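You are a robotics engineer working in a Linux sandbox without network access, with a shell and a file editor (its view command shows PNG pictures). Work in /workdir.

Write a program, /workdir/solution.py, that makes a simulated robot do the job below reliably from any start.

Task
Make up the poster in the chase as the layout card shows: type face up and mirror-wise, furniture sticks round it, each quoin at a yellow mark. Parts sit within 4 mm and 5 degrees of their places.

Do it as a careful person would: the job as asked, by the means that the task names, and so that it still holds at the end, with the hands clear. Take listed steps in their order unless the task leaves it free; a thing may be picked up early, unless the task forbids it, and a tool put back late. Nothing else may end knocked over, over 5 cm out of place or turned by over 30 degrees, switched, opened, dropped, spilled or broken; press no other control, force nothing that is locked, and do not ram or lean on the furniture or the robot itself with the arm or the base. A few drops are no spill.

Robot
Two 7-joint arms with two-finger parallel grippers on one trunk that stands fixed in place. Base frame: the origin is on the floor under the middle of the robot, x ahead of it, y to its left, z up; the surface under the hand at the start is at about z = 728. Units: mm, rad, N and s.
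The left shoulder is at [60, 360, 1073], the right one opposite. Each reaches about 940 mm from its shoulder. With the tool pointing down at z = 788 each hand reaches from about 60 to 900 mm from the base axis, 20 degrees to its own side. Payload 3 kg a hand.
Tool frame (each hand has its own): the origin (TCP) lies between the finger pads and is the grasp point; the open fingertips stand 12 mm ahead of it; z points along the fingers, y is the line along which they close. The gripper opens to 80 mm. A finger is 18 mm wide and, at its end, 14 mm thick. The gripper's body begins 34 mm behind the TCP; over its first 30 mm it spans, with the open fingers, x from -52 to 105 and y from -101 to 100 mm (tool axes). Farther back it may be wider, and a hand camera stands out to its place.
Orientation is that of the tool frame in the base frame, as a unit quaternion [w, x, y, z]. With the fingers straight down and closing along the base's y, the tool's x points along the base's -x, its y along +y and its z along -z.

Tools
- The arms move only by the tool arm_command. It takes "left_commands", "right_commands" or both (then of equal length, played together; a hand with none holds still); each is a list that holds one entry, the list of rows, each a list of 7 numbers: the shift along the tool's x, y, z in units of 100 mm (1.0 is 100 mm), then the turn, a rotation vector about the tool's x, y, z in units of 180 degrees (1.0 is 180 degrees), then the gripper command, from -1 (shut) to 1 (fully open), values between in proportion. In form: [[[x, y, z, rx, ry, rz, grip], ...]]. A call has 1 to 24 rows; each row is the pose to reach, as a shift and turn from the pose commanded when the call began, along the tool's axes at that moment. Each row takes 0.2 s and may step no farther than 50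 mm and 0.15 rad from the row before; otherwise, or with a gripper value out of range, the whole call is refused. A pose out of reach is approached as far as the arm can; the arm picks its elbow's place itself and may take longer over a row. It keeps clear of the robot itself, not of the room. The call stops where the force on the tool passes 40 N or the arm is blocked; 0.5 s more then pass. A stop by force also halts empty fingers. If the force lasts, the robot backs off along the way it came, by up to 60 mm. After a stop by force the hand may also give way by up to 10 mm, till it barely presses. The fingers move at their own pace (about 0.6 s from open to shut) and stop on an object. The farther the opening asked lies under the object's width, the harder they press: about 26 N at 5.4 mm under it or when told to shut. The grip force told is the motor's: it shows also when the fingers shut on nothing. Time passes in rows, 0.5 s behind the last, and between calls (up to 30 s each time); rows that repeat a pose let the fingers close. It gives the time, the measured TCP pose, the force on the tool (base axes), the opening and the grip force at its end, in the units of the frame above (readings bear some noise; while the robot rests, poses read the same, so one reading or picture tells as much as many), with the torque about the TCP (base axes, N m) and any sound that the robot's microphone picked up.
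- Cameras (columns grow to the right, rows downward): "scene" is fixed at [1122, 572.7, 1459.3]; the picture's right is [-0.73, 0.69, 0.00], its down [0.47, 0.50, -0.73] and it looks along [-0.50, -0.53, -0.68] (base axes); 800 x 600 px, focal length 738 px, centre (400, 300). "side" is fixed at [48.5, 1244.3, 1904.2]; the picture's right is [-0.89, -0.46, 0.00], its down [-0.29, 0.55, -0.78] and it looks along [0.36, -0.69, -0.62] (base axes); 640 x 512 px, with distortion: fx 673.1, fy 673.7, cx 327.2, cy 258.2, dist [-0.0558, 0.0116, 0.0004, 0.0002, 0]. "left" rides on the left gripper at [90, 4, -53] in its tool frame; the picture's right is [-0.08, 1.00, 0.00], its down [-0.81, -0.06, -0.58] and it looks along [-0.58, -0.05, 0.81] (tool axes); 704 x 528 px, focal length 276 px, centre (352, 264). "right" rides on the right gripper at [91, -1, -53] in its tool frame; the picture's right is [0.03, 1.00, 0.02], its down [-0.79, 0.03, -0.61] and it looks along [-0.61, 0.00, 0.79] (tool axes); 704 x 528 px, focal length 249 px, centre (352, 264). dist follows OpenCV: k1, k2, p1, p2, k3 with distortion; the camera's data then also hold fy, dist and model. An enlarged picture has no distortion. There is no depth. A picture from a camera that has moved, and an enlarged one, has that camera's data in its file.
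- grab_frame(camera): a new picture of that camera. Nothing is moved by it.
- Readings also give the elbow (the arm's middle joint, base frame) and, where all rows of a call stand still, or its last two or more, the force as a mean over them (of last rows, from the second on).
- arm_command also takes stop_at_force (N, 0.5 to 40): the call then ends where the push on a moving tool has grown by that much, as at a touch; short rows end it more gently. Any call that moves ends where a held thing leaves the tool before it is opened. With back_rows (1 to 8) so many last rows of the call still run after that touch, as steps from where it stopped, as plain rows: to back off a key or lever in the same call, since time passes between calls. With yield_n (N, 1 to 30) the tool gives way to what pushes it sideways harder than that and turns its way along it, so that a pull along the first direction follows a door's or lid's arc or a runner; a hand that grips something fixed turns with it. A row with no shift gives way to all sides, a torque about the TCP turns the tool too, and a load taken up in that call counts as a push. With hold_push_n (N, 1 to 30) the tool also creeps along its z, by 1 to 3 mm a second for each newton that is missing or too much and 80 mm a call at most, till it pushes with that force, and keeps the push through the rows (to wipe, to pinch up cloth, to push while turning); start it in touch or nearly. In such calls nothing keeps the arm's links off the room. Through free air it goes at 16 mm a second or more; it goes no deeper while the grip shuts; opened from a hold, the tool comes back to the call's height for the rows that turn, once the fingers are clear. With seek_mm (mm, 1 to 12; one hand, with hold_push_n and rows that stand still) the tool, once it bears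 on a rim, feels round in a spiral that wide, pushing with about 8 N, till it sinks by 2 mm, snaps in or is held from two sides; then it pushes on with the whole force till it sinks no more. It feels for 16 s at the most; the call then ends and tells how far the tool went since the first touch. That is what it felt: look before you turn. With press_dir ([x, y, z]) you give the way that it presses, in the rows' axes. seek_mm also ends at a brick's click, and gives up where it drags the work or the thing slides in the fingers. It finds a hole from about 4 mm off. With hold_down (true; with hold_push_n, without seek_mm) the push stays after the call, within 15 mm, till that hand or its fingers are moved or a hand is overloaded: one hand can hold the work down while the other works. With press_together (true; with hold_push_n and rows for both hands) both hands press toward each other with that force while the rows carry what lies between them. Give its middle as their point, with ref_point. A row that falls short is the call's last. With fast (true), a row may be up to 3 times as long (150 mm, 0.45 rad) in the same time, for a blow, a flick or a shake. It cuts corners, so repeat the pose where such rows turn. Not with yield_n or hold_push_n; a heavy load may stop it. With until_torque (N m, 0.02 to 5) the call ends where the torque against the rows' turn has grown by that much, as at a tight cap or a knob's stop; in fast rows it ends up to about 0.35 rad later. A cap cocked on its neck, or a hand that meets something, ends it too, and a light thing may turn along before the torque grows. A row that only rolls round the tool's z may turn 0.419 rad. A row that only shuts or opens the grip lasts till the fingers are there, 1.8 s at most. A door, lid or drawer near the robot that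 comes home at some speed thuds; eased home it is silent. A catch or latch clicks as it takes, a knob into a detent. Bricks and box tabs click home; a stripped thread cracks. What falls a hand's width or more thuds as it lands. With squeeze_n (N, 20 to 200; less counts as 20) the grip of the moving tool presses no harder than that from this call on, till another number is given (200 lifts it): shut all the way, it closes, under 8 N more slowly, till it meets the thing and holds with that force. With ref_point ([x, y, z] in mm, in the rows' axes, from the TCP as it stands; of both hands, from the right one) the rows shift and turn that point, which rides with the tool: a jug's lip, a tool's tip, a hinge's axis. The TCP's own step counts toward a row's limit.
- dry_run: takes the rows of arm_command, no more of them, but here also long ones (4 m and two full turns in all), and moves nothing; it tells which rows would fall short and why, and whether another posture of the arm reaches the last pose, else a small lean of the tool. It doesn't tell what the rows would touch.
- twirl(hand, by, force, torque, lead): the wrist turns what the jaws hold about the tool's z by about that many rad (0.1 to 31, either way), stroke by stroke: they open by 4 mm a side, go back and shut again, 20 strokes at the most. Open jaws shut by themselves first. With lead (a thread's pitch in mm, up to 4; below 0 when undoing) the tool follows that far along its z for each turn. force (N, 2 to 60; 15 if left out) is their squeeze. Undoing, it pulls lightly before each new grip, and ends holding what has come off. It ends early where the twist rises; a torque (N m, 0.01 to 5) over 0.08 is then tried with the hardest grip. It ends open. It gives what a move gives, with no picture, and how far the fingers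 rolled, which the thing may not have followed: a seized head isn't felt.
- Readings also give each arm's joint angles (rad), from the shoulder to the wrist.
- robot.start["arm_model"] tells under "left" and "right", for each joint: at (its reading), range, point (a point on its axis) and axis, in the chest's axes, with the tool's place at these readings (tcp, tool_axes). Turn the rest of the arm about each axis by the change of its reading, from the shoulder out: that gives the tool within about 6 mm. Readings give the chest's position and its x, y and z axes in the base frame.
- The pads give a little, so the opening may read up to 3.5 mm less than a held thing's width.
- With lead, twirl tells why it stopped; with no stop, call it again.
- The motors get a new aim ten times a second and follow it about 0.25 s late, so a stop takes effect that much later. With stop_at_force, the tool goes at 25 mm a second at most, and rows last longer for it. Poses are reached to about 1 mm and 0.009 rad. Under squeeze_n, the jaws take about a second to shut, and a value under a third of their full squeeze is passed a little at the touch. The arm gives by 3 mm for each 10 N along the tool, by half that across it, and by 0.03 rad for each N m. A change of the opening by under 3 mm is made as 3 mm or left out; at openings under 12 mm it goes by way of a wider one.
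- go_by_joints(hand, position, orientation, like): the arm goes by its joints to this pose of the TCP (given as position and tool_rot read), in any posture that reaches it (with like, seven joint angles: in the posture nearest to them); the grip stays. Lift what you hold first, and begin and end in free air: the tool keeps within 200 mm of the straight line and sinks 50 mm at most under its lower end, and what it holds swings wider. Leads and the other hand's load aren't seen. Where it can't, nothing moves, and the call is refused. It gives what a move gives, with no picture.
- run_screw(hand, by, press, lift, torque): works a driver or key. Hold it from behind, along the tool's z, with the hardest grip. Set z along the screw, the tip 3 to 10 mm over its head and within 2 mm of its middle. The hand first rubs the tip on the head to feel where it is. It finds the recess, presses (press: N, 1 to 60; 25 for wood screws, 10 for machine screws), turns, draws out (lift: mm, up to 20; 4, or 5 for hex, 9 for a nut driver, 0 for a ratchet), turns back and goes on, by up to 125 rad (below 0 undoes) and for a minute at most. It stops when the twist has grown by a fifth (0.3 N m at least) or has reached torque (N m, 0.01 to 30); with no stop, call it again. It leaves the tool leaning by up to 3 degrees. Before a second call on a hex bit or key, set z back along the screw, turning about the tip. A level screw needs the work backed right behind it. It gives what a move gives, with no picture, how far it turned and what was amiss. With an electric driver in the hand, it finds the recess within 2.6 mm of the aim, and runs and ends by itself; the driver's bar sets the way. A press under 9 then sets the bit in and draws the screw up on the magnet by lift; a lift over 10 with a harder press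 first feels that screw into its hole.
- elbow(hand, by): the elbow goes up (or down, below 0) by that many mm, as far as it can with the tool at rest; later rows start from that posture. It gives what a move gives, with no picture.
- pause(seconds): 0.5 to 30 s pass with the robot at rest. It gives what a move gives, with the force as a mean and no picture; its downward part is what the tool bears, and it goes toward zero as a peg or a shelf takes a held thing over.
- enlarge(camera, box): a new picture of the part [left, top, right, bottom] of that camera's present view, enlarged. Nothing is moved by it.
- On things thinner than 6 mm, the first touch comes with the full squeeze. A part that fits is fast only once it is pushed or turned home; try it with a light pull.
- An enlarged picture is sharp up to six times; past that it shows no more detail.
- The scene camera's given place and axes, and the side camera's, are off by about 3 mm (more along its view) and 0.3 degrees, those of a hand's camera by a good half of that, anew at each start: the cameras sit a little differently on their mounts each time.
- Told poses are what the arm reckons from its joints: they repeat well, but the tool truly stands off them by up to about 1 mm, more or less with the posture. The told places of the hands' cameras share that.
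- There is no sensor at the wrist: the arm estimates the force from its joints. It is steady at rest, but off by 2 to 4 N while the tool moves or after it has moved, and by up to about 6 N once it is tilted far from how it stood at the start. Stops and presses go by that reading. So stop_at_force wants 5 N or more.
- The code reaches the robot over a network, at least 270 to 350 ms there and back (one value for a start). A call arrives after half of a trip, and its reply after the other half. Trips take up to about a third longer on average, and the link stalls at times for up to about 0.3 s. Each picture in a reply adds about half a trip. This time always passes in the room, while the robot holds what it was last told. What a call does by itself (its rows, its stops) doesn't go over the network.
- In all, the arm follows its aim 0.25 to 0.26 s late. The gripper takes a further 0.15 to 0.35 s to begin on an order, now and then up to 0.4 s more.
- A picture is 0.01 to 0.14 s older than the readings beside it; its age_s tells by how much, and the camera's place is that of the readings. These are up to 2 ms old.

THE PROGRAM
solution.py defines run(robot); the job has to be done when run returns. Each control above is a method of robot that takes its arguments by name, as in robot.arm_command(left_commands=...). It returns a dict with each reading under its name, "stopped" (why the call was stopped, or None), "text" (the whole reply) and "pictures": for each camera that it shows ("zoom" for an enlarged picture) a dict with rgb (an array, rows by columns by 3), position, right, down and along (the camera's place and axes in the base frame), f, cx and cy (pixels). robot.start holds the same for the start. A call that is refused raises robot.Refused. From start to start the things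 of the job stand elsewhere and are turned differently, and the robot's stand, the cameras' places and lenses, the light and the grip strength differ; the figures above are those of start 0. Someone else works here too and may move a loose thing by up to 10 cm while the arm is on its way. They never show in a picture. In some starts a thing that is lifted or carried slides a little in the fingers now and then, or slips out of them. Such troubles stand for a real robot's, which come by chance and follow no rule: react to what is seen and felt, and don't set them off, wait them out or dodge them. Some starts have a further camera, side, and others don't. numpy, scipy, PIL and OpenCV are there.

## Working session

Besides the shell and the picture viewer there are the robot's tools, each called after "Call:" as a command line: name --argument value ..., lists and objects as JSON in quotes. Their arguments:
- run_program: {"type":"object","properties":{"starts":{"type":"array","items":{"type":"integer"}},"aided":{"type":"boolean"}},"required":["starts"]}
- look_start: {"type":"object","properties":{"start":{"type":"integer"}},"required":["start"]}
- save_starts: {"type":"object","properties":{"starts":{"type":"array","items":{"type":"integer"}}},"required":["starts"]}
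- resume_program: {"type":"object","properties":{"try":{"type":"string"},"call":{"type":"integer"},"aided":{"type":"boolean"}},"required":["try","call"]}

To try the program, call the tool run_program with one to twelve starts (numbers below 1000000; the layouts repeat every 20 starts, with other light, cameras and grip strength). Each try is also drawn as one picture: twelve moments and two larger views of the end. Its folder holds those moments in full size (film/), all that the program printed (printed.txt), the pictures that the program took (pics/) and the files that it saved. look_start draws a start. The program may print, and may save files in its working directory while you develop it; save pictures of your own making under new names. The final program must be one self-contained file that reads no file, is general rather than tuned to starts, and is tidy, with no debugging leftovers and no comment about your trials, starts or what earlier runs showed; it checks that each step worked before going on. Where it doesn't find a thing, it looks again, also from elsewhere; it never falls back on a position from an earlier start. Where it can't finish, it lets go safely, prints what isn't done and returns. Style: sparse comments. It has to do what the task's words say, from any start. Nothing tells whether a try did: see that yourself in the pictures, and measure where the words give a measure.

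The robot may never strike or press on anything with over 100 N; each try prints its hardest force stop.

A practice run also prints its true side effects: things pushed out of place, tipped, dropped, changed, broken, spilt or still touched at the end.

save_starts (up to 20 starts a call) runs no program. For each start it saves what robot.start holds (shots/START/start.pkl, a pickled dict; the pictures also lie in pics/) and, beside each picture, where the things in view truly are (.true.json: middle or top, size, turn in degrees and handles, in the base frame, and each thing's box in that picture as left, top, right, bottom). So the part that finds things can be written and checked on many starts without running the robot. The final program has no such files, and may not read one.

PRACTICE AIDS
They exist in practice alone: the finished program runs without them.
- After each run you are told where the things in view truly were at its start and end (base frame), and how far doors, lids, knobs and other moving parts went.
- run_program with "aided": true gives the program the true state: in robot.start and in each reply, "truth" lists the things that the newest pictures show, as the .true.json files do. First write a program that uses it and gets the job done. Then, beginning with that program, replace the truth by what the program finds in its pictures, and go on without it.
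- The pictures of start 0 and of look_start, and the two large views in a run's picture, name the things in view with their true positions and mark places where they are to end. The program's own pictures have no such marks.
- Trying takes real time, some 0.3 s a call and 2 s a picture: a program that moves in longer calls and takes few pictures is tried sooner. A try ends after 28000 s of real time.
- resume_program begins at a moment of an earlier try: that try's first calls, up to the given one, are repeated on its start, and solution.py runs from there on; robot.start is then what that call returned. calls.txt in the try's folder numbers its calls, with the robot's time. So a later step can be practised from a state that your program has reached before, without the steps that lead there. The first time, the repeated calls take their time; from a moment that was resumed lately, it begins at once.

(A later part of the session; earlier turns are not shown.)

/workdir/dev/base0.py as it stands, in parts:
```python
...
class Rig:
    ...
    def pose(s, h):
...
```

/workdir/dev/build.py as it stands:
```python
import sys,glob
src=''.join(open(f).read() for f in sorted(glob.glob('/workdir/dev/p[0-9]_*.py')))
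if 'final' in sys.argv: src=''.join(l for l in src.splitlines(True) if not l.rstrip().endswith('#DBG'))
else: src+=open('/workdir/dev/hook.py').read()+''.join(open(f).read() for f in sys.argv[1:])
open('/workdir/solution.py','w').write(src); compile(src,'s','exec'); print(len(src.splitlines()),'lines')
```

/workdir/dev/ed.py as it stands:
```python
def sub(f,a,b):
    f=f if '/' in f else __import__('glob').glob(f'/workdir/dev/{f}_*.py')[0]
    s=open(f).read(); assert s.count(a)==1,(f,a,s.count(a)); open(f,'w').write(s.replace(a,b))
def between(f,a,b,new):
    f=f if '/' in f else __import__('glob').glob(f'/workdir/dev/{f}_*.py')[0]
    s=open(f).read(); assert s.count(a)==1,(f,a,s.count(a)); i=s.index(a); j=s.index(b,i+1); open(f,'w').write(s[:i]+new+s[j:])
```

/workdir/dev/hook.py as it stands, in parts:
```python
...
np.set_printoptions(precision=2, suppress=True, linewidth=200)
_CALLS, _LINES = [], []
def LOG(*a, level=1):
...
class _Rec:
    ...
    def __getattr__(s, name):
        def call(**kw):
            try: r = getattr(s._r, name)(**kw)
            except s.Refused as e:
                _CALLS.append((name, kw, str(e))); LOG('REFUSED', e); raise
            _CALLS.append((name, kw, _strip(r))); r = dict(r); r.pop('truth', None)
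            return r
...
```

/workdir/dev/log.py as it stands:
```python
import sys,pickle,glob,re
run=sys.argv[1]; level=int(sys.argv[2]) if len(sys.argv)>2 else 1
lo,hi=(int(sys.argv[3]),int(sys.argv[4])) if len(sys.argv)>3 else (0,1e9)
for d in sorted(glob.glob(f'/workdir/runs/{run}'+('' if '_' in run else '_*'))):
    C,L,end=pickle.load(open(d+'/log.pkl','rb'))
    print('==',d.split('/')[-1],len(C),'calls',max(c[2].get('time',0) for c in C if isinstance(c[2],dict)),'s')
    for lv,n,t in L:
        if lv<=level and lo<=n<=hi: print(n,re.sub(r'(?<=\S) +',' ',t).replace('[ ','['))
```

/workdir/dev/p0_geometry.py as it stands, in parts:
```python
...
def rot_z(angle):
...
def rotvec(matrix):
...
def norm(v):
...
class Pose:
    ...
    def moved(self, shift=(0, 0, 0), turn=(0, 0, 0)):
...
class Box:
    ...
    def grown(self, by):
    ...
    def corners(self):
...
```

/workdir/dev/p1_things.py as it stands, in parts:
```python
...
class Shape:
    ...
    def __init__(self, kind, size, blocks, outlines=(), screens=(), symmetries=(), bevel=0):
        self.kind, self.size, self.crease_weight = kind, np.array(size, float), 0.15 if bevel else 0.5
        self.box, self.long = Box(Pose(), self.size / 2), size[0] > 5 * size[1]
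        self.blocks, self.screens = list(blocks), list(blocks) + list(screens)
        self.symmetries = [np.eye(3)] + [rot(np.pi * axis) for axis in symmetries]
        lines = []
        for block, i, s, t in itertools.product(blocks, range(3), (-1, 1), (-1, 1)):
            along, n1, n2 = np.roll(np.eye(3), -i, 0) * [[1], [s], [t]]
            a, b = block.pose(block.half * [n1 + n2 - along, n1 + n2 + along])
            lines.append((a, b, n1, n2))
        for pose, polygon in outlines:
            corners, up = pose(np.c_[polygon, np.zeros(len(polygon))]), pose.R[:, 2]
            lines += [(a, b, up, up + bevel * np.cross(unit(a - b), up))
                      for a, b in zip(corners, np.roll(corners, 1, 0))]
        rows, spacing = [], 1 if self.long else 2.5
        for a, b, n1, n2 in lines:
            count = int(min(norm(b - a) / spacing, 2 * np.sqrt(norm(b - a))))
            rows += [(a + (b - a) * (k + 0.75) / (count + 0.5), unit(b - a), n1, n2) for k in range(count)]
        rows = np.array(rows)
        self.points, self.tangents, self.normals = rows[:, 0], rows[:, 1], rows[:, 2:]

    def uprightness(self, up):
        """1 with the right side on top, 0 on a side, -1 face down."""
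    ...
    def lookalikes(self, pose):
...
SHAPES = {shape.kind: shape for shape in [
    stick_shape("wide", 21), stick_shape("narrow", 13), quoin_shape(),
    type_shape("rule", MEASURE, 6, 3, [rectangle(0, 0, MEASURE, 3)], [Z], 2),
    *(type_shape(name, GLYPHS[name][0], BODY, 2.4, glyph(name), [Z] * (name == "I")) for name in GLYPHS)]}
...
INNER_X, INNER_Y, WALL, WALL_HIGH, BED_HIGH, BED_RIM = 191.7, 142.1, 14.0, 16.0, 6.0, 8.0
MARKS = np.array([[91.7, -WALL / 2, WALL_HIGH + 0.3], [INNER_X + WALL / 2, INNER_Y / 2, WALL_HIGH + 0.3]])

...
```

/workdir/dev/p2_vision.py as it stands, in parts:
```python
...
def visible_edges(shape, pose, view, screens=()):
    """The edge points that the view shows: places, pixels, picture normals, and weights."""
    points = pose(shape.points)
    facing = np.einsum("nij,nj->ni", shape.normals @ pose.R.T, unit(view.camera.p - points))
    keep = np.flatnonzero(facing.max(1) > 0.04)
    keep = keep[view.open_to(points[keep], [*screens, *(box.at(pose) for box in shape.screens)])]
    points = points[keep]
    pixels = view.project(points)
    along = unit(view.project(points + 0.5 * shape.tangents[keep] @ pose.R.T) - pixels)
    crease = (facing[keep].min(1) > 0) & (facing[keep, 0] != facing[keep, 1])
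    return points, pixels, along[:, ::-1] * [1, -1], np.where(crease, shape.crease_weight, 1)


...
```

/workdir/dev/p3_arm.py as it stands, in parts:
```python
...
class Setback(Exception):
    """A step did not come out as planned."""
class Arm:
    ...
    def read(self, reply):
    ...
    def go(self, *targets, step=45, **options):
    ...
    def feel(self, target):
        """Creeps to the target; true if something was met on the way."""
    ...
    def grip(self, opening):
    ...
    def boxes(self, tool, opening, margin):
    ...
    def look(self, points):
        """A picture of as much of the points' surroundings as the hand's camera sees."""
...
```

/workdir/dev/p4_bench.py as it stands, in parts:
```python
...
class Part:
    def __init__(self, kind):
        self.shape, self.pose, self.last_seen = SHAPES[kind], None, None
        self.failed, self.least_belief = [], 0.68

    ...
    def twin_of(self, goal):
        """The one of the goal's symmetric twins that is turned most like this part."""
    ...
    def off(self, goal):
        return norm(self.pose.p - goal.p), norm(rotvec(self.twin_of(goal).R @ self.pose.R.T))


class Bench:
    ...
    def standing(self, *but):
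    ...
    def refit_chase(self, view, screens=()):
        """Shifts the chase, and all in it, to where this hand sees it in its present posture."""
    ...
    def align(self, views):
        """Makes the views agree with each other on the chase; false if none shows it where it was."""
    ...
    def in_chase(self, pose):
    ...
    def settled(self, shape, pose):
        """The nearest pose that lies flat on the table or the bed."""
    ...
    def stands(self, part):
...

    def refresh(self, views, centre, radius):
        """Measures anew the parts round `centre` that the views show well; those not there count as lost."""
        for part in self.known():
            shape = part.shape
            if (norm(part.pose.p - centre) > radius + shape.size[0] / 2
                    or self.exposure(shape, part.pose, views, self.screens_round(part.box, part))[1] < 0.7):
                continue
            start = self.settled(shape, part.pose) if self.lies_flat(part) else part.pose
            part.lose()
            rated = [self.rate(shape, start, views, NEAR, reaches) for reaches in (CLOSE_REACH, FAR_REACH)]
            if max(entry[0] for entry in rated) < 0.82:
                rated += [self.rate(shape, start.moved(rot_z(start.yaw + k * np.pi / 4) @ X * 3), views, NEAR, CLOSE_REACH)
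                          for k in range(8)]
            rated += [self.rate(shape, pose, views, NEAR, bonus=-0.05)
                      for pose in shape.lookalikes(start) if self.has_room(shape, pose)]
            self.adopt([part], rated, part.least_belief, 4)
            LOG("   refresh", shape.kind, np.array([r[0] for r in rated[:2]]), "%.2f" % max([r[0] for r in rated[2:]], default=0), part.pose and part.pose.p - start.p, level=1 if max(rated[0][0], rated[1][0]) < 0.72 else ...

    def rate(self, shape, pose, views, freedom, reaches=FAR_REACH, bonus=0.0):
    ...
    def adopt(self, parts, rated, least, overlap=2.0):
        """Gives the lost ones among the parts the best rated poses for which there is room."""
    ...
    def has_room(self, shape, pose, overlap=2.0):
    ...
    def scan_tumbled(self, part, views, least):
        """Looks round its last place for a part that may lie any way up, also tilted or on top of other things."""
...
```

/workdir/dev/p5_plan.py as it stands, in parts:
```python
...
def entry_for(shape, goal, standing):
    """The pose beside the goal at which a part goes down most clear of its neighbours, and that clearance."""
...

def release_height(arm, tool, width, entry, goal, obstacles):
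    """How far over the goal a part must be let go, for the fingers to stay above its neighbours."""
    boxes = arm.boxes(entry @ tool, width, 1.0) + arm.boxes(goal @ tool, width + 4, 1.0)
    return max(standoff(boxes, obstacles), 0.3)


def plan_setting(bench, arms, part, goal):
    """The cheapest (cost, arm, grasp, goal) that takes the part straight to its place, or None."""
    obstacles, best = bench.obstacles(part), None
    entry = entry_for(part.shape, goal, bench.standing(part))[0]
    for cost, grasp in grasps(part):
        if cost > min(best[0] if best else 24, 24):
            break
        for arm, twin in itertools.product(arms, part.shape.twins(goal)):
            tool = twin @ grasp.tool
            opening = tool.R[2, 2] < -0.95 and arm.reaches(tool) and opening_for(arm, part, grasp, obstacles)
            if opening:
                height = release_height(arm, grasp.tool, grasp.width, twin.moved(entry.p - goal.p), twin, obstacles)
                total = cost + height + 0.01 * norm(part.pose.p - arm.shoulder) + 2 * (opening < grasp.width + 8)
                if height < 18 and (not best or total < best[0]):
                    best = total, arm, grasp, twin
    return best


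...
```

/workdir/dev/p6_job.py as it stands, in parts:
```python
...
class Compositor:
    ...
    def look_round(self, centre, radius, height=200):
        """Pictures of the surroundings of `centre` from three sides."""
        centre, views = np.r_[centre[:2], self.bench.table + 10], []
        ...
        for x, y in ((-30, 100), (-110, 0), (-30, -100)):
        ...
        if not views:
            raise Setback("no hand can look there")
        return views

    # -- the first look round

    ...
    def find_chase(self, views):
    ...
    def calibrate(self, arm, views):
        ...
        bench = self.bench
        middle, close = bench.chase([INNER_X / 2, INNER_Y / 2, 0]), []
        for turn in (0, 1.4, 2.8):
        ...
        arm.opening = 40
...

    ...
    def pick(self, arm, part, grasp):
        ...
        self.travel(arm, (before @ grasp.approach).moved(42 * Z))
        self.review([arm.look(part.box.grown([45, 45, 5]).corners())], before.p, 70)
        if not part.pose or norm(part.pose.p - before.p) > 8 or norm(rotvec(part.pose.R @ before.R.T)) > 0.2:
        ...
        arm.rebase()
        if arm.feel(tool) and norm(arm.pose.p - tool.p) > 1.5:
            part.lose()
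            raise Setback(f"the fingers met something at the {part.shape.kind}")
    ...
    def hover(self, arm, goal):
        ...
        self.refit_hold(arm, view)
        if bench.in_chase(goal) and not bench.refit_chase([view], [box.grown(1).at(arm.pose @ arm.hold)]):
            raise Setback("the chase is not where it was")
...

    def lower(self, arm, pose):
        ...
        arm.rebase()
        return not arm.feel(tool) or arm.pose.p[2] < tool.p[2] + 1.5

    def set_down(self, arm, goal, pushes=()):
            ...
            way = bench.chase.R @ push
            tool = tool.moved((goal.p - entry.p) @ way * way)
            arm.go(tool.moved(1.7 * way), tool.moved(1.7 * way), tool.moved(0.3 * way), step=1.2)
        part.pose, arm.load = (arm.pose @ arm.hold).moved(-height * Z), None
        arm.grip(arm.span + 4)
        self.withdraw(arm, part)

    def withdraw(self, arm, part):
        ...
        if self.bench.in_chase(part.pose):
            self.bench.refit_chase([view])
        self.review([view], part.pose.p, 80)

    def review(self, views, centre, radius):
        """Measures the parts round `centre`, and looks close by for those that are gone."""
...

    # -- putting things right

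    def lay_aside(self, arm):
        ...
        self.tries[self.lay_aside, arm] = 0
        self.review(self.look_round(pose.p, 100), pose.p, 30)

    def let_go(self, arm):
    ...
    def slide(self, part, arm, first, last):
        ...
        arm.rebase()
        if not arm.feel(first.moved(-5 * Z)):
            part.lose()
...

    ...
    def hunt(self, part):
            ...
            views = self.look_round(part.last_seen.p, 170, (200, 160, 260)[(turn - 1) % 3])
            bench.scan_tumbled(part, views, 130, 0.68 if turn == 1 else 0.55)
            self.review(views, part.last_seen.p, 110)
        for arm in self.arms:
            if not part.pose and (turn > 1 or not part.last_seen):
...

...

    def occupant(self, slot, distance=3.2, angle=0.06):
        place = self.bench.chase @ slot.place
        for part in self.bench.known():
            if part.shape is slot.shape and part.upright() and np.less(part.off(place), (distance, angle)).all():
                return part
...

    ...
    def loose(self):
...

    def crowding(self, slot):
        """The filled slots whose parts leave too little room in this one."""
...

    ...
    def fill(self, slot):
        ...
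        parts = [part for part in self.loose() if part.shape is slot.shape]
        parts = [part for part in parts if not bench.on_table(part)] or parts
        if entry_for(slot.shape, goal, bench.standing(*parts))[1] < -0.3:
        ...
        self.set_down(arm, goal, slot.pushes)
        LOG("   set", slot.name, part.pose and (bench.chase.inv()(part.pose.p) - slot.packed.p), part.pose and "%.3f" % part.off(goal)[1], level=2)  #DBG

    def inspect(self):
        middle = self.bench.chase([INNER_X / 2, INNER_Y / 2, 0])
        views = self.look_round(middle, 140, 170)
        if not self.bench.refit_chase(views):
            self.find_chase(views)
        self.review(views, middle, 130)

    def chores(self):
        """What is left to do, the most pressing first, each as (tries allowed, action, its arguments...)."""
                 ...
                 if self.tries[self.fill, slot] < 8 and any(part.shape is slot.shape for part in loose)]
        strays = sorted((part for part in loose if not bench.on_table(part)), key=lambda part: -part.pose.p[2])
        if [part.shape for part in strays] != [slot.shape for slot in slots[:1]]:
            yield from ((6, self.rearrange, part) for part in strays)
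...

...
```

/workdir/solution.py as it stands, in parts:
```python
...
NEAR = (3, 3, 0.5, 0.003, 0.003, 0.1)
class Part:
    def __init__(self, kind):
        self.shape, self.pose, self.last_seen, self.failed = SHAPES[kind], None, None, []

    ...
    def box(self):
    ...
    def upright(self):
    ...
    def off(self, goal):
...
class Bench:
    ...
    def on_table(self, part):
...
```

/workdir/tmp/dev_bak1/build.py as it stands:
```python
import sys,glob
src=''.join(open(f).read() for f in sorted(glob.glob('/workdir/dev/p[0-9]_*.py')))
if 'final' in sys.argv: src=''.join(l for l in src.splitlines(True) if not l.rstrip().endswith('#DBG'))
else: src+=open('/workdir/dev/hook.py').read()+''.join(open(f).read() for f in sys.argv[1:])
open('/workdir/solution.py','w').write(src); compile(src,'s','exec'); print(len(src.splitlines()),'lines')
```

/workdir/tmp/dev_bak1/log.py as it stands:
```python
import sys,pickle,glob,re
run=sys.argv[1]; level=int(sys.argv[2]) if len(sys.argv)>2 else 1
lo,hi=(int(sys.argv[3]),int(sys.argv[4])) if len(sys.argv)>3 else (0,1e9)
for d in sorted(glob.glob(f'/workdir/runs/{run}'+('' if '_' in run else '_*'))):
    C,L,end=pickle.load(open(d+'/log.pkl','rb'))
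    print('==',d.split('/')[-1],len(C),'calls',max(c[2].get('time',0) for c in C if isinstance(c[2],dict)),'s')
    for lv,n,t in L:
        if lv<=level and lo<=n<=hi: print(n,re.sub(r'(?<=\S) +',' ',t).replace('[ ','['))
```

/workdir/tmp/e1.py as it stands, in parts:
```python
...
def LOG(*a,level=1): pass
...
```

View /workdir/tmp/a.png

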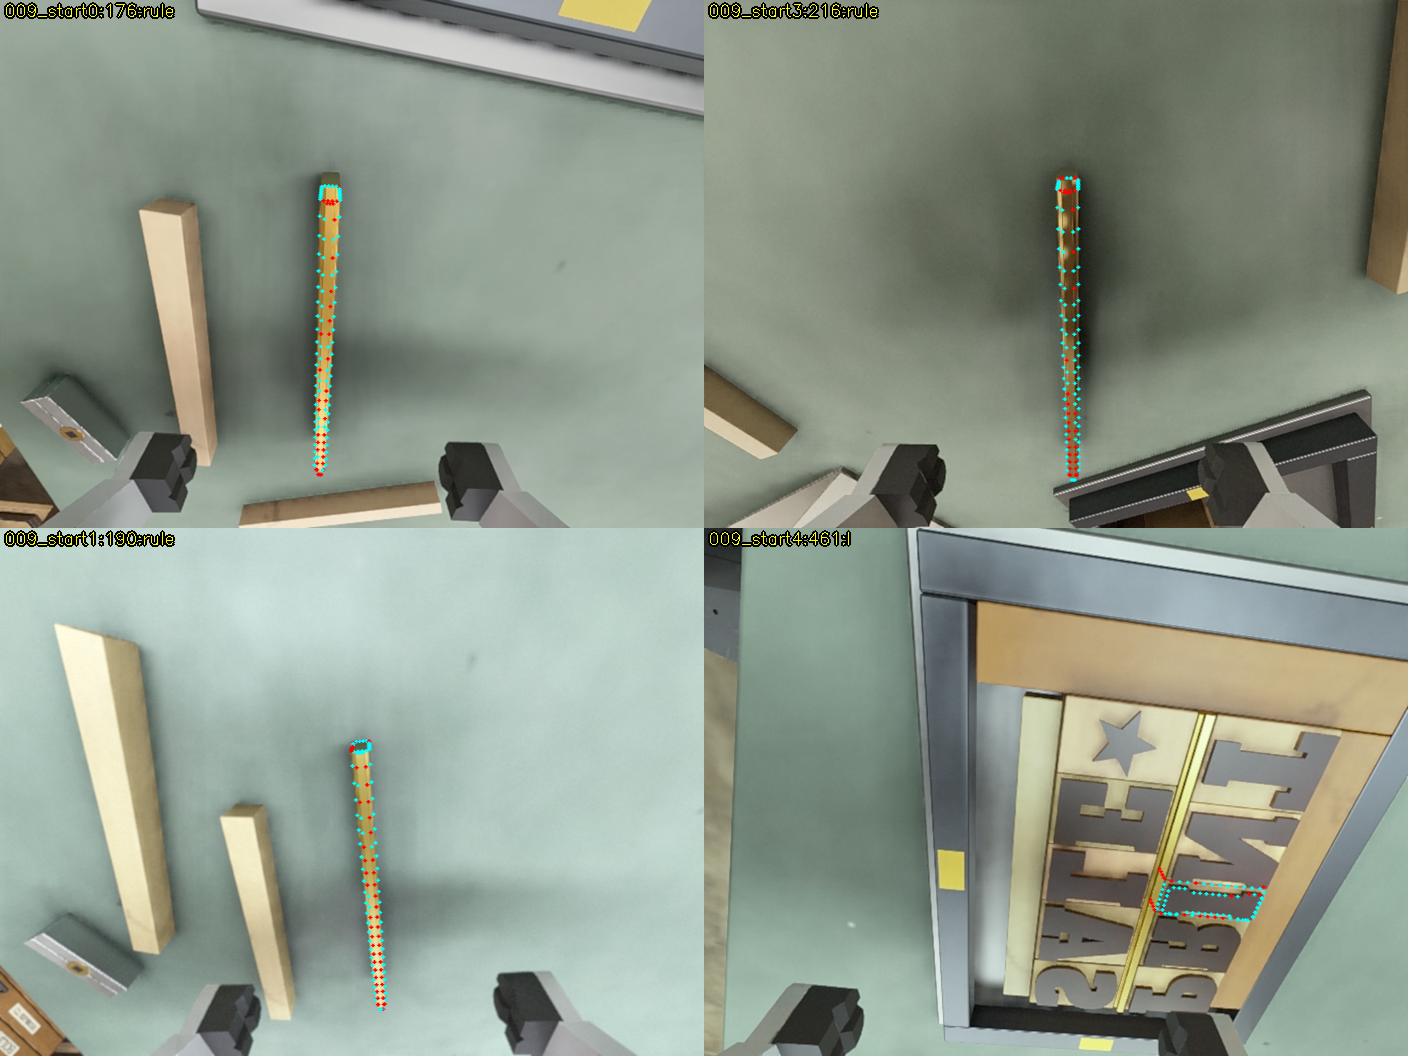

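```bash
cd /workdir && python3 - <<'EOF'
exec(open('dev/ed.py').read())
sub('p1','''        self.points, self.tangents, self.normals = rows[:, 0], rows[:, 1], rows[:, 2:]
''','''        self.points, self.tangents, self.normals = rows[:, 0], rows[:, 1], rows[:, 2:]
        self.weights = 1 + self.long * np.abs(self.tangents[:, 1]) * 12 / size[1]
''')
sub('p2','np.where(crease, shape.crease_weight, 1)','shape.weights[keep] * np.where(crease, shape.crease_weight, 1)')
sub('p4','def refresh(self, views, centre, radius):','def refresh(self, views, centre, radius, doubted=None):')
between('p4','            if max(entry[0] for entry in rated) < 0.82:','            LOG("   refresh"','''            guesses = [(pose, FAR_REACH) for pose in shape.lookalikes(start) if self.has_room(shape, pose)]
            if max(entry[0] for entry in rated) < 0.82:
                guesses += [(start.moved(rot_z(start.yaw + k * np.pi / 4) @ X * 3), CLOSE_REACH) for k in range(8)]
            rated += [self.rate(shape, pose, views, NEAR, reaches, -0.04) for pose, reaches in guesses]
            self.adopt([part], rated, 0.7 if part is doubted else 0.55, 4)
''')
sub('p4','''        self.shape, self.pose, self.last_seen = SHAPES[kind], None, None
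        self.failed, self.least_belief = [], 0.68''','''        self.shape, self.pose, self.last_seen, self.failed = SHAPES[kind], None, None, []''')
sub('p4','return norm(self.pose.p - goal.p), norm(rotvec(self.twin_of(goal).R @ self.pose.R.T))','return norm((self.pose.p - goal.p)[:2]), abs(rotvec(self.twin_of(goal).R @ self.pose.R.T)[2])')
sub('p5','def release_height(arm, tool, width, entry, goal, obstacles):','def release_height(arm, tool, width, entry, goal, obstacles, margin=1.0):')
sub('p5','arm.boxes(entry @ tool, width, 1.0) + arm.boxes(goal @ tool, width + 4, 1.0)','arm.boxes(entry @ tool, width, margin) + arm.boxes(goal @ tool, width + 4, margin)')
sub('p5','''                height = release_height(arm, grasp.tool, grasp.width, twin.moved(entry.p - goal.p), twin, obstacles)
                total = cost + height + 0.01 * norm(part.pose.p - arm.shoulder) + 2 * (opening < grasp.width + 8)
                if height < 18 and''','''                heights = [release_height(arm, grasp.tool, grasp.width, twin.moved(shift), twin, obstacles, margin)
                           for margin in (1.0, 1.8)]
                total = cost + np.mean(heights) + 0.01 * norm(part.pose.p - arm.shoulder) - 0.4 * (opening - grasp.width - 10)
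                if heights[0] < 18 and''')
sub('p5','    entry = entry_for(part.shape, goal, bench.standing(part))[0]\n','    shift = entry_for(part.shape, goal, bench.standing(part))[0].p - goal.p\n')
f='p6'
sub(f,'self.review([arm.look(part.box.grown([45, 45, 5]).corners())], before.p, 70)','bench.refresh([arm.look(part.box.grown([45, 45, 5]).corners())], before.p, 70)')
sub(f,'bench.refit_chase([view], [box','bench.refit_chase(view, [box')
sub(f,'''        return not arm.feel(tool) or arm.pose.p[2] < tool.p[2] + 1.5''','''        arm.feel(tool)
        return arm.pose.p[2] < tool.p[2] + 1.8''')
between(f,'            tool = tool.moved((goal.p - entry.p) @ way * way)','        arm.grip(arm.span + 4)','''            tool = tool.moved(((goal.p - entry.p) @ way - 0.3) * way)
            # Pressed across the line of the jaws, the part would swing in them.
            pressed = tool.moved((0.6 + 1.1 * abs(way @ tool.R[:, 1])) * way)
            arm.go(pressed, pressed, tool, step=1.2)
        part.pose, arm.load = bench.settled(part.shape, arm.pose @ arm.hold), None
''')
between(f,'            self.bench.refit_chase([view])\n','    # -- putting things right','''            self.bench.refit_chase(view)
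        self.bench.refresh([view], part.pose.p, 80, part)

''')
sub(f,'''        self.review(self.look_round(pose.p, 100), pose.p, 30)
''','')
sub(f,'''            raise Setback("no hand can look there")
''','''            raise Setback("no hand can look there")
        if norm(centre - self.bench.chase(MIDDLE)) < 150 and not self.bench.align(views):
            self.find_chase(views)
''')
sub(f,'middle, close = bench.chase([INNER_X / 2, INNER_Y / 2, 0]), []','middle, close = bench.chase(MIDDLE), []')
sub('p1','MARKS = np.array([[91.7','MIDDLE = np.array([INNER_X / 2, INNER_Y / 2, 0])\nMARKS = np.array([[91.7')
between(f,'    def inspect','    def chores','''    def inspect(self):
        middle = self.bench.chase(MIDDLE)
        self.bench.refresh(self.look_round(middle, 140, 170), middle, 130)

''')
sub(f,'''            bench.scan_tumbled(part, views, 130, 0.68 if turn == 1 else 0.55)
            self.review(views, part.last_seen.p, 110)
''','''            bench.scan_tumbled(part, views, 0.66 if turn == 1 else 0.55)
            LOG("   found", part.pose and ("%.2f" % part.belief, part.pose.p - bench.table * Z, part.pose.R[2]))  #DBG
            bench.refresh(views, part.last_seen.p, 110)
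''')
sub(f,'if not arm.feel(first.moved(-5 * Z)):','if not arm.feel(first.moved(-9 * Z)) or arm.pose.p[2] < first.p[2] - 4:')
sub(f,'if part.shape is slot.shape and part.upright() and np.less(part.off(place), (distance, angle)).all():','if part.shape is slot.shape and np.less(part.off(place), (distance, angle)).all() and self.bench.stands(part):')
sub(f,'def occupant(self, slot, distance=3.2, angle=0.06):','def occupant(self, slot, distance=3.2, angle=0.065):')
sub(f,'''        parts = [part for part in parts if not bench.on_table(part)] or parts''','''        parts = [part for part in parts if part in self.strays()] or parts''')
sub(f,'''        strays = sorted((part for part in loose if not bench.on_table(part)), key=lambda part: -part.pose.p[2])
''','''        strays = self.strays()
''')
sub(f,'''    def crowding(self''','''    def strays(self):
        """The loose parts that do not stand face up on the table, the topmost first."""
        return sorted((part for part in self.loose() if self.bench.in_chase(part.pose) or not self.bench.stands(part)),
                      key=lambda part: -part.pose.p[2])

    def crowding(self''')
sub('dev/hook.py','''        def call(**kw):
''','''        def call(**kw):
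            if len(_CALLS) > _MOST: raise RuntimeError('too many calls')
''')
sub('dev/hook.py','_CALLS, _LINES = [], []','''_CALLS, _LINES, _MOST = [], [], 640
_print = print
def print(*a):
    if not str(a[0]).startswith('Setback'): _print(*a)''')
EOF
export OMP_NUM_THREADS=1 OPENBLAS_NUM_THREADS=1; python3 tmp/e1.py '009*' | sed 's/array//g' | grep -E "rule|wide|narrow|LOST"; python3 dev/build.py
```

```text
009_start1 117 1 I LOST; was off (([-24.92,  81.37,   0.68]), ([2., 0., 0.]))
009_start1 190 1 rule 0.64 [-0.46  0.55  0.34] [-0.  0.  0.]
009_start1 246 1 wide 0.72 [-0.53  0.78 -0.01] [-0.  0.  0.]
009_start1 302 1 A LOST; was off (([-4.22, -4.62,  2.92]), ([  1.,  90., 107.]))
009_start1 338 3 A LOST; was off (([-2.61, -1.43,  4.76]), ([-0.,  0., 17.]))
009_start1 377 3 rule 0.74 [0.33 0.41 0.93] [-0.  0.  0.]
009_start3 44 1 wide 0.94 [1.46 2.48 0.12] [0. 0. 0.]
009_start3 232 1 rule 0.82 [ 0.48  3.5  -0.74] [-0.  0.  0.]
009_start4 96 1 wide 0.82 [0.36 2.08 1.31] [-0.  0.  0.]
009_start4 190 3 I LOST; was off (([-7.59, 22.3 ,  4.28]), ([17., 90.,  0.]))
009_start4 259 1 I LOST; was off (([ 2.48, -1.6 ,  2.55]), ([ 0.,  0., 24.]))
009_start4 327 1 rule 0.72 [0.16 1.6  0.06] [-0.  0.  0.]
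009_start4 344 1 rule 0.77 [ 0.34 -2.75 -1.3 ] [-0.  0.  0.]
009_start4 402 1 wide 0.93 [0.33 2.27 2.88] [0. 0. 1.]
009_start4 423 1 wide 0.84 [-0.02  0.85  2.4 ] [-0.  0.  1.]
009_start4 443 1 wide 0.92 [-0.11  2.17  3.46] [0. 0. 1.]
009_start4 461 1 wide 0.88 [-2.19  1.37  2.89] [0. 0. 1.]
009_start4 497 1 narrow 0.91 [ 1.65 -0.71  1.47] [-0.  0.  0.]
narrow 37 [0.85 0.86 0.92]
rule 41 [0.64 0.74 0.83]
wide 119 [0.72 0.81 0.89]
1621 lines
```

```bash
cd /workdir && python3 - <<'EOF'
exec(open('dev/ed.py').read())
sub('p6','''part.off(goal)[1], level=2)  #DBG
''','''part.off(goal)[1], level=2)  #DBG
        if not self.occupant(slot):
            raise Setback(f"the {slot.name} is not seen in its place")
''')
EOF
python3 dev/build.py
```

```text
1623 lines
```

Call:
run_program --starts '[1,4,5,6,7,8]' --aided true

```text
start 1: the program ran to its end; ended at 949 s after 432 calls; force stops 1, the hardest at 40 N; side effects: none; picture: runs/010_start1/film.png
truly, at the start (base frame, mm): wide furniture stick middle [678.0, -263.0, 731.0], turned 153.0 degrees; wide furniture stick middle [667.0, -180.0, 731.0], turned 159.0 degrees; poster letter t middle [517.0, 246.0, 735.0], turned 110.0 degrees; poster letter n middle [663.0, 184.0, 735.0], turned -152.0 degrees; poster letter i middle [676.0, 246.0, 735.0], turned 28.0 degrees; poster letter r middle [440.0, -164.0, 735.0], turned -110.0 degrees; poster letter p middle [427.0, 311.0, 735.0], turned 74.0 degrees; star ornament middle [627.0, 250.0, 735.0], turned 7.0 degrees; poster letter e middle [501.0, 175.0, 735.0], turned 69.0 degrees; poster letter l middle [425.0, 181.0, 735.0], turned 82.0 degrees; poster letter a middle [562.0, 167.0, 735.0], turned 3.0 degrees; poster letter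 s middle [500.0, 313.0, 735.0], turned -20.0 degrees; thick brass rule middle [576.0, -265.0, 735.0], turned -85.0 degrees; narrow furniture stick middle [521.0, -291.0, 731.0], turned -91.0 degrees; narrow furniture stick middle [473.0, -231.0, 731.0], turned -104.0 degrees; poster quoin middle [582.0, 358.0, 732.0], turned -12.0 degrees
truly, at the end (base frame, mm): wide furniture stick middle [579.0, 82.0, 737.0], turned -2.0 degrees; wide furniture stick middle [635.0, 0.0, 737.0], turned 88.0 degrees; poster letter t middle [606.0, 56.0, 741.0], turned -92.0 degrees; poster letter n middle [605.0, 25.0, 741.0], turned -92.0 degrees; poster letter i middle [604.0, 1.0, 741.0], turned -92.0 degrees; poster letter r middle [602.0, -23.0, 741.0], turned -92.0 degrees; poster letter p middle [601.0, -53.0, 741.0], turned -93.0 degrees; star ornament middle [558.0, 61.0, 741.0], turned -92.0 degrees; poster letter e middle [557.0, 35.0, 741.0], turned -93.0 degrees; poster letter l middle [556.0, 9.0, 741.0], turned -93.0 degrees; poster letter a middle [554.0, -21.0, 741.0], turned -93.0 degrees; poster letter s middle [553.0, -52.0, 741.0], turned -93.0 degrees; thick brass rule middle [580.0, 2.0, 741.0], turned 87.0 degrees; narrow furniture stick middle [571.0, -74.0, 737.0], turned -2.0 degrees; narrow furniture stick middle [528.0, 4.0, 737.0], turned -93.0 degrees; poster quoin middle [571.0, -89.0, 738.0], turned 177.0 degrees
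The forme is made up.

start 4: the program ran to its end; ended at 873 s after 400 calls; force stops 0; side effects: none; picture: runs/010_start4/film.png
truly, at the start (base frame, mm): wide furniture stick middle [755.0, -234.0, 744.0], turned -92.0 degrees; wide furniture stick middle [556.0, -286.0, 744.0], turned 105.0 degrees; poster letter t middle [796.0, 23.0, 748.0], turned -163.0 degrees; poster letter n middle [566.0, 307.0, 748.0], turned 95.0 degrees; poster letter i middle [579.0, 200.0, 748.0], turned -125.0 degrees; poster letter r middle [671.0, 239.0, 748.0], turned 126.0 degrees; poster letter p middle [502.0, 424.0, 748.0], turned -72.0 degrees; star ornament middle [462.0, 281.0, 748.0], turned -99.0 degrees; poster letter e middle [484.0, 202.0, 748.0], turned -147.0 degrees; poster letter l middle [467.0, -276.0, 748.0], turned 78.0 degrees; poster letter a middle [774.0, 272.0, 748.0], turned 150.0 degrees; poster letter s middle [500.0, -194.0, 748.0], turned 177.0 degrees; thick brass rule middle [697.0, -361.0, 748.0], turned 19.0 degrees; narrow furniture stick middle [606.0, -245.0, 744.0], turned -97.0 degrees; narrow furniture stick middle [686.0, -193.0, 744.0], turned -100.0 degrees; poster quoin middle [671.0, 414.0, 745.0], turned -90.0 degrees
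truly, at the end (base frame, mm): wide furniture stick middle [639.0, 49.0, 750.0], turned -69.0 degrees; wide furniture stick middle [555.0, 103.0, 750.0], turned -159.0 degrees; poster letter t middle [590.0, 89.0, 754.0], turned -69.0 degrees; poster letter n middle [601.0, 60.0, 754.0], turned -69.0 degrees; poster letter i middle [609.0, 37.0, 754.0], turned -69.0 degrees; poster letter r middle [618.0, 15.0, 754.0], turned -69.0 degrees; poster letter p middle [629.0, -14.0, 754.0], turned -69.0 degrees; star ornament middle [544.0, 74.0, 754.0], turned -69.0 degrees; poster letter e middle [553.0, 51.0, 754.0], turned -69.0 degrees; poster letter l middle [562.0, 26.0, 754.0], turned -69.0 degrees; poster letter a middle [573.0, -2.0, 754.0], turned -69.0 degrees; poster letter s middle [584.0, -31.0, 754.0], turned -70.0 degrees; thick brass rule middle [587.0, 29.0, 754.0], turned 111.0 degrees; narrow furniture stick middle [538.0, 11.0, 750.0], turned -69.0 degrees; narrow furniture stick middle [610.0, -44.0, 750.0], turned 21.0 degrees; poster quoin middle [524.0, 5.0, 751.0], turned -70.0 degrees
The forme is made up.

start 5: the program ran to its end; ended at 791 s after 373 calls; force stops 0; side effects: none; picture: runs/010_start5/film.png
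truly, at the start (base frame, mm): wide furniture stick middle [612.0, -258.0, 732.0], turned 110.0 degrees; wide furniture stick middle [563.0, -309.0, 732.0], turned 91.0 degrees; poster letter t middle [640.0, 208.0, 735.0], turned 76.0 degrees; poster letter n middle [783.0, 262.0, 735.0], turned -41.0 degrees; poster letter i middle [521.0, 266.0, 735.0], turned 86.0 degrees; poster letter r middle [602.0, 288.0, 735.0], turned 32.0 degrees; poster letter p middle [750.0, 178.0, 735.0], turned -2.0 degrees; star ornament middle [442.0, -241.0, 735.0], turned 20.0 degrees; poster letter e middle [519.0, 422.0, 735.0], turned -126.0 degrees; poster letter l middle [438.0, 326.0, 735.0], turned 114.0 degrees; poster letter a middle [452.0, -164.0, 735.0], turned 66.0 degrees; poster letter s middle [436.0, 234.0, 735.0], turned -92.0 degrees; thick brass rule middle [770.0, 1.0, 735.0], turned -62.0 degrees; narrow furniture stick middle [755.0, -164.0, 732.0], turned 90.0 degrees; narrow furniture stick middle [691.0, -256.0, 732.0], turned 82.0 degrees; poster quoin middle [488.0, 358.0, 732.0], turned 159.0 degrees
truly, at the end (base frame, mm): wide furniture stick middle [658.0, -5.0, 738.0], turned 104.0 degrees; wide furniture stick middle [581.0, 58.0, 738.0], turned 14.0 degrees; poster letter t middle [614.0, 41.0, 741.0], turned -76.0 degrees; poster letter n middle [621.0, 10.0, 741.0], turned -76.0 degrees; poster letter i middle [627.0, -13.0, 741.0], turned 104.0 degrees; poster letter r middle [633.0, -36.0, 741.0], turned -76.0 degrees; poster letter p middle [640.0, -66.0, 741.0], turned -76.0 degrees; star ornament middle [567.0, 31.0, 741.0], turned -76.0 degrees; poster letter e middle [573.0, 7.0, 741.0], turned -76.0 degrees; poster letter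 l middle [579.0, -19.0, 741.0], turned -76.0 degrees; poster letter a middle [586.0, -48.0, 741.0], turned -76.0 degrees; poster letter s middle [594.0, -78.0, 741.0], turned -76.0 degrees; thick brass rule middle [604.0, -19.0, 741.0], turned -76.0 degrees; narrow furniture stick middle [619.0, -94.0, 738.0], turned -166.0 degrees; narrow furniture stick middle [554.0, -31.0, 738.0], turned 104.0 degrees; poster quoin middle [540.0, -35.0, 738.0], turned -76.0 degrees
The forme is made up.

start 6: the program ran to its end; ended at 837 s after 391 calls; force stops 0; side effects: none; picture: runs/010_start6/film.png
truly, at the start (base frame, mm): wide furniture stick middle [702.0, -196.0, 735.0], turned -80.0 degrees; wide furniture stick middle [591.0, -244.0, 735.0], turned -88.0 degrees; poster letter t middle [559.0, 224.0, 739.0], turned -60.0 degrees; poster letter n middle [541.0, 423.0, 739.0], turned 96.0 degrees; poster letter i middle [776.0, 261.0, 739.0], turned -94.0 degrees; poster letter r middle [849.0, 292.0, 739.0], turned -162.0 degrees; poster letter p middle [680.0, 325.0, 739.0], turned 87.0 degrees; star ornament middle [634.0, 427.0, 739.0], turned -146.0 degrees; poster letter e middle [630.0, 203.0, 739.0], turned 0.0 degrees; poster letter l middle [432.0, 197.0, 739.0], turned -13.0 degrees; poster letter a middle [690.0, 229.0, 739.0], turned -132.0 degrees; poster letter s middle [406.0, -218.0, 739.0], turned -34.0 degrees; thick brass rule middle [496.0, -178.0, 739.0], turned 92.0 degrees; narrow furniture stick middle [551.0, -193.0, 735.0], turned -98.0 degrees; narrow furniture stick middle [633.0, -168.0, 735.0], turned 101.0 degrees; poster quoin middle [387.0, -49.0, 736.0], turned -136.0 degrees
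truly, at the end (base frame, mm): wide furniture stick middle [650.0, 37.0, 741.0], turned -94.0 degrees; wide furniture stick middle [596.0, 121.0, 741.0], turned 176.0 degrees; poster letter t middle [623.0, 94.0, 745.0], turned -94.0 degrees; poster letter n middle [621.0, 63.0, 745.0], turned -94.0 degrees; poster letter i middle [619.0, 39.0, 745.0], turned 86.0 degrees; poster letter r middle [617.0, 15.0, 745.0], turned -94.0 degrees; poster letter p middle [615.0, -15.0, 745.0], turned -94.0 degrees; star ornament middle [575.0, 100.0, 745.0], turned -94.0 degrees; poster letter e middle [573.0, 75.0, 745.0], turned -94.0 degrees; poster letter l middle [572.0, 48.0, 745.0], turned -94.0 degrees; poster letter a middle [569.0, 19.0, 745.0], turned -94.0 degrees; poster letter s middle [567.0, -12.0, 745.0], turned -94.0 degrees; thick brass rule middle [595.0, 41.0, 745.0], turned -94.0 degrees; narrow furniture stick middle [544.0, 45.0, 741.0], turned -94.0 degrees; narrow furniture stick middle [585.0, -35.0, 741.0], turned -4.0 degrees; poster quoin middle [584.0, -49.0, 742.0], turned 176.0 degrees
The forme is made up.

start 7: the program ran to its end; ended at 861 s after 380 calls; force stops 0; side effects: none; picture: runs/010_start7/film.png
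truly, at the start (base frame, mm): wide furniture stick middle [789.0, -347.0, 741.0], turned -105.0 degrees; wide furniture stick middle [633.0, -260.0, 741.0], turned 93.0 degrees; poster letter t middle [517.0, -424.0, 744.0], turned 138.0 degrees; poster letter n middle [647.0, 160.0, 744.0], turned 138.0 degrees; poster letter i middle [453.0, 261.0, 744.0], turned -43.0 degrees; poster letter r middle [428.0, -96.0, 744.0], turned 67.0 degrees; poster letter p middle [542.0, 382.0, 744.0], turned -84.0 degrees; star ornament middle [575.0, 293.0, 744.0], turned 158.0 degrees; poster letter e middle [572.0, 179.0, 744.0], turned 135.0 degrees; poster letter l middle [441.0, 68.0, 744.0], turned 112.0 degrees; poster letter a middle [708.0, 216.0, 744.0], turned 133.0 degrees; poster letter s middle [720.0, 30.0, 744.0], turned 177.0 degrees; thick brass rule middle [544.0, -267.0, 744.0], turned -100.0 degrees; narrow furniture stick middle [584.0, -291.0, 741.0], turned -88.0 degrees; narrow furniture stick middle [505.0, -247.0, 741.0], turned -85.0 degrees; poster quoin middle [448.0, -302.0, 741.0], turned -150.0 degrees
truly, at the end (base frame, mm): wide furniture stick middle [653.0, -10.0, 747.0], turned -84.0 degrees; wide furniture stick middle [584.0, 63.0, 747.0], turned -174.0 degrees; poster letter t middle [616.0, 41.0, 750.0], turned -84.0 degrees; poster letter n middle [619.0, 11.0, 750.0], turned -84.0 degrees; poster letter i middle [622.0, -14.0, 750.0], turned -84.0 degrees; poster letter r middle [625.0, -37.0, 750.0], turned -84.0 degrees; poster letter p middle [628.0, -67.0, 750.0], turned -84.0 degrees; star ornament middle [568.0, 39.0, 750.0], turned -84.0 degrees; poster letter e middle [571.0, 13.0, 750.0], turned -84.0 degrees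; poster letter l middle [574.0, -13.0, 750.0], turned -84.0 degrees; poster letter a middle [577.0, -42.0, 750.0], turned -84.0 degrees; poster letter s middle [580.0, -73.0, 750.0], turned -84.0 degrees; thick brass rule middle [598.0, -16.0, 750.0], turned -84.0 degrees; narrow furniture stick middle [602.0, -92.0, 747.0], turned 7.0 degrees; narrow furniture stick middle [547.0, -22.0, 747.0], turned -84.0 degrees; poster quoin middle [532.0, -23.0, 747.0], turned 97.0 degrees
The forme is made up.

start 8: the program ran to its end; ended at 1063 s after 501 calls; force stops 0; side effects: none; picture: runs/010_start8/film.png
truly, at the start (base frame, mm): wide furniture stick middle [597.0, -219.0, 737.0], turned 88.0 degrees; wide furniture stick middle [667.0, -229.0, 737.0], turned -108.0 degrees; poster letter t middle [688.0, 261.0, 741.0], turned -83.0 degrees; poster letter n middle [393.0, 313.0, 741.0], turned 43.0 degrees; poster letter i middle [621.0, 371.0, 741.0], turned 140.0 degrees; poster letter r middle [548.0, 301.0, 741.0], turned -168.0 degrees; poster letter p middle [491.0, -312.0, 741.0], turned 15.0 degrees; star ornament middle [579.0, 221.0, 741.0], turned -18.0 degrees; poster letter e middle [460.0, 217.0, 741.0], turned 22.0 degrees; poster letter l middle [764.0, -40.0, 741.0], turned -157.0 degrees; poster letter a middle [484.0, 309.0, 741.0], turned -75.0 degrees; poster letter s middle [435.0, 80.0, 741.0], turned -101.0 degrees; thick brass rule middle [556.0, -119.0, 741.0], turned 11.0 degrees; narrow furniture stick middle [734.0, -233.0, 737.0], turned 89.0 degrees; narrow furniture stick middle [533.0, -239.0, 737.0], turned -86.0 degrees; poster quoin middle [420.0, -105.0, 738.0], turned 65.0 degrees
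truly, at the end (base frame, mm): wide furniture stick middle [613.0, 125.0, 743.0], turned 173.0 degrees; wide furniture stick middle [663.0, 38.0, 743.0], turned -97.0 degrees; poster letter t middle [638.0, 97.0, 747.0], turned -97.0 degrees; poster letter n middle [634.0, 66.0, 747.0], turned -97.0 degrees; poster letter i middle [631.0, 42.0, 747.0], turned 83.0 degrees; poster letter r middle [628.0, 19.0, 747.0], turned -97.0 degrees; poster letter p middle [625.0, -12.0, 747.0], turned -97.0 degrees; star ornament middle [591.0, 105.0, 747.0], turned -97.0 degrees; poster letter e middle [588.0, 80.0, 747.0], turned -97.0 degrees; poster letter l middle [584.0, 54.0, 747.0], turned -97.0 degrees; poster letter a middle [581.0, 25.0, 747.0], turned -97.0 degrees; poster letter s middle [577.0, -6.0, 747.0], turned -97.0 degrees; thick brass rule middle [608.0, 45.0, 747.0], turned -97.0 degrees; narrow furniture stick middle [592.0, -29.0, 743.0], turned 173.0 degrees; narrow furniture stick middle [557.0, 52.0, 743.0], turned -97.0 degrees; poster quoin middle [541.0, 53.0, 744.0], turned -97.0 degrees
The forme is made up.
```

```bash
cd /workdir; python3 dev/log.py 010 1 42 2000| grep -v "play.*changed by" | cut -c1-120
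```

```text
== 010_start1 433 calls 947.8 s
87    play left the held thing left the tool; the commanded [-4.57 10.75 0.49] [-0. -0. 0.19]
87 SETBACK stopped in row 23 (left hand): the held thing left the tool; the commanded pose is now the
88 CHORE hunt ['T'] 1
94    found ('0.86', array([580.2 , 120.05, 24.86]), array([0.26, -0.65, 0.71]))
94 CHORE inspect [] 1
100 CHORE fill ['sort T'] 2
144    play left the held thing left the tool; the commanded [33.38 113.97 -0.12] [0.01 -0. 0.97]
144 SETBACK stopped in row 11 (left hand): the held thing left the tool; the commanded pose is now the
145 CHORE hunt ['I'] 1
151    found ('0.96', array([642.81, 136.25, 10.99]), array([0., 0., 1.]))
151 CHORE inspect [] 2
157 CHORE fill ['sort I'] 2
218    refresh rule [0.62 0.62] 0.50 [0.04 0.15 0.01]
226    hold 0.66 20 [-0.27 -0.06 0.38] [0.02 -0.06 -0.02]
358    play right the held thing left the tool; the commanded [1.18 -132.23 0.63] [-0.01 -0. -2.27]
358 SETBACK stopped in row 7 (right hand): the held thing left the tool; the commanded pose is now the
359 CHORE hunt ['narrow'] 1
365    found ('0.99', array([498.19, -270.55, 8.27]), array([0., 0., -1.]))
365 CHORE inspect [] 3
371 CHORE fill ['right stick'] 2
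424 CHORE inspect [] 4
430    refresh rule [0.68 0.67] 0.59 [0.42 0.02 0.53]
431 open []
== 010_start4 401 calls 872.2 s
161    hold 0.84 20 [1.03 0.06 -1.87] [0.08 -3.02 0.12]
192    refresh rule [0.71 0.71] 0.75 [2.52 1.62 0. ]
199    hold 0.75 20 [4.7 -0.2 1.02] [-0.15 -2.44 0.23]
208    refresh rule [0.69 0.68] 0.76 [-0.59 1.3 -0.28]
309    refresh S [0.4 0.43] 0.75 [0.81 -3.57 0.33]
326 CHORE nudge ['sort S'] 1
329    slide S [-0.95 7.85 0. ] -1.0584932856023215
333    refresh S [0.34 0.33] 0.44 None
333 CHORE hunt ['S'] 1
339    found ('0.89', array([584.88, -31.23, 18.98]), array([-0., 0., 1.]))
339    refresh rule [0.66 0.66] 0.55 [-0.19 -0.73 1.13]
339    refresh star [0.63 0.71] 0.55 [0.47 -1.42 1.01]
392 CHORE inspect [] 1
399 open []
== 010_start5 374 calls 789.9 s
96    refresh wide [0.72 0.72] 0.68 [0.3 1.42 -0.21]
177    hold 0.82 20 [0.45 0.09 0.02] [0.14 0.61 -0.05]
206 CHORE nudge ['rule'] 1
209    slide rule [-1.18 1.1 0. ] -0.6405749891826644
213    refresh rule [0.71 0.68] 0.81 [-0.77 -2.83 0.81]
342    hold 0.92 2 [0.38 0.23 3.21] [-0.03 -0.38 0.04]
365 CHORE inspect [] 1
372 open []
== 010_start6 392 calls 836.3 s
61 SETBACK no room for the fingers at the wide
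62 CHORE inspect [] 1
68 CHORE fill ['head stick'] 2
75 CHORE lay_aside ['right'] 1
75    aside wide [0. 0. 1.] [420. 80. 735.4]
85 CHORE fill ['head stick'] 3
209    hold 0.82 20 [0.18 -0.36 -0.83] [-0.05 0.39 0.14]
383 CHORE inspect [] 2
389    refresh rule [0.72 0.72] 0.59 [0.65 -0.39 0.65]
390 open []
== 010_start7 381 calls 860.1 s
77    refresh wide [0.6 0.6] 0.80 [-2.83 0.01 -0.13]
124    hold 0.84 20 [0.07 0.12 -0.82] [0.12 -1.27 -0.17]
176    refresh narrow [0.72 0.72] 0.51 [0.58 0.8 0.46]
176 SETBACK no room for the fingers at the rule
177 CHORE inspect [] 1
183 CHORE fill ['rule'] 2
185    refresh rule [0.65 0.67] 0.56 [0.66 -0.51 0.28]
192    hold 0.76 20 [-0.22 -0.46 -0.97] [-0.56 -0.05 -0.13]
372 CHORE inspect [] 2
378    refresh rule [0.72 0.71] 0.59 [0.61 0.04 0.47]
378    refresh I [0.65 0.66] 0.48 [-0.14 -0.04 -0.1 ]
379 open []
== 010_start8 502 calls 1062.4 s
104    play left the held thing left the tool; the commanded [-208.04 213.21 -0.15] [0.01 -0. 2.1 ]
104 SETBACK stopped in row 4 (left hand): the held thing left the tool; the commanded pose is now the 
105 CHORE hunt ['N'] 1
111    found ('0.86', array([407.31, 296.58, 17.04]), array([1., -0., 0.]))
111 CHORE inspect [] 1
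117 CHORE fill ['sort N'] 2
124 CHORE lay_aside ['left'] 1
124    aside N [0.41 0. 0.91] [420. 160. 746.75]
133    refresh N [0.29 0.32] 0.32 None
133 CHORE hunt ['N'] 1
139    found ('0.98', array([427.12, 158.01, 12.35]), array([0., 0., 1.]))
139 CHORE fill ['sort N'] 3
222    hold 0.77 20 [-7.61 -0.19 1.82] [-0.28 -0.47 0.21]
231 SETBACK the rule is not seen in its place
231 CHORE inspect [] 2
237 CHORE nudge ['rule'] 1
242    slide rule [3.13 9.54 0. ] -1.3230662116662415
246    refresh rule [0.48 0.55] 0.52 None
246 CHORE hunt ['rule'] 1
253    found ('0.82', array([607.45, 40.5 , 17.93]), array([0., -0., 1.]))
253 CHORE nudge ['rule'] 2
257    slide rule [2.74 7.26 0. ] -1.2581506922665084
261    refresh rule [0.48 0.57] 0.55 None
261 CHORE hunt ['rule'] 1
268    found ('0.83', array([607.65, 41.23, 17.72]), array([-0., -0., 1.]))
324 CHORE nudge ['rule'] 3
328    slide rule [2.83 6.75 0. ] -1.1949728740476757
332    refresh rule [0.59 0.58] 0.85 [-2.87 -6.22 0.94]
427    refresh quoin [0.1 0.1] 0.07 None
427 SETBACK the quoin has moved
428 CHORE hunt ['quoin'] 1
434    found ('0.93', array([752.72, 211.81, 9.06]), array([-0., 0., 1.]))
434    refresh rule [0.67 0.68] 0.62 [0.08 0.07 0.3 ]
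434 CHORE inspect [] 3
440 CHORE nudge ['right stick'] 1
444    slide narrow [0.38 3.55 0. ] -1.3128088576174377
448 CHORE nudge ['right stick'] 2
451    slide narrow [1.59 3.87 0. ] -1.350993791239216
455 CHORE fill ['right quoin'] 2
463 CHORE lay_aside ['left'] 1
463    aside quoin [0. 0. 1.] [680. 240. 737.54]
464    play left the held thing left the tool; the commanded [7.51 -3.89 0.17] [-0. -0. 0.01]
464 SETBACK stopped in row 6 (left hand): the held thing left the tool; the commanded pose is now the 
465 CHORE hunt ['quoin'] 1
471    found ('0.89', array([726.02, 221.56, 9.12]), array([-0., 0., 1.]))
471 CHORE inspect [] 4
477 CHORE fill ['right quoin'] 3
493 CHORE inspect [] 5
500 open []
```

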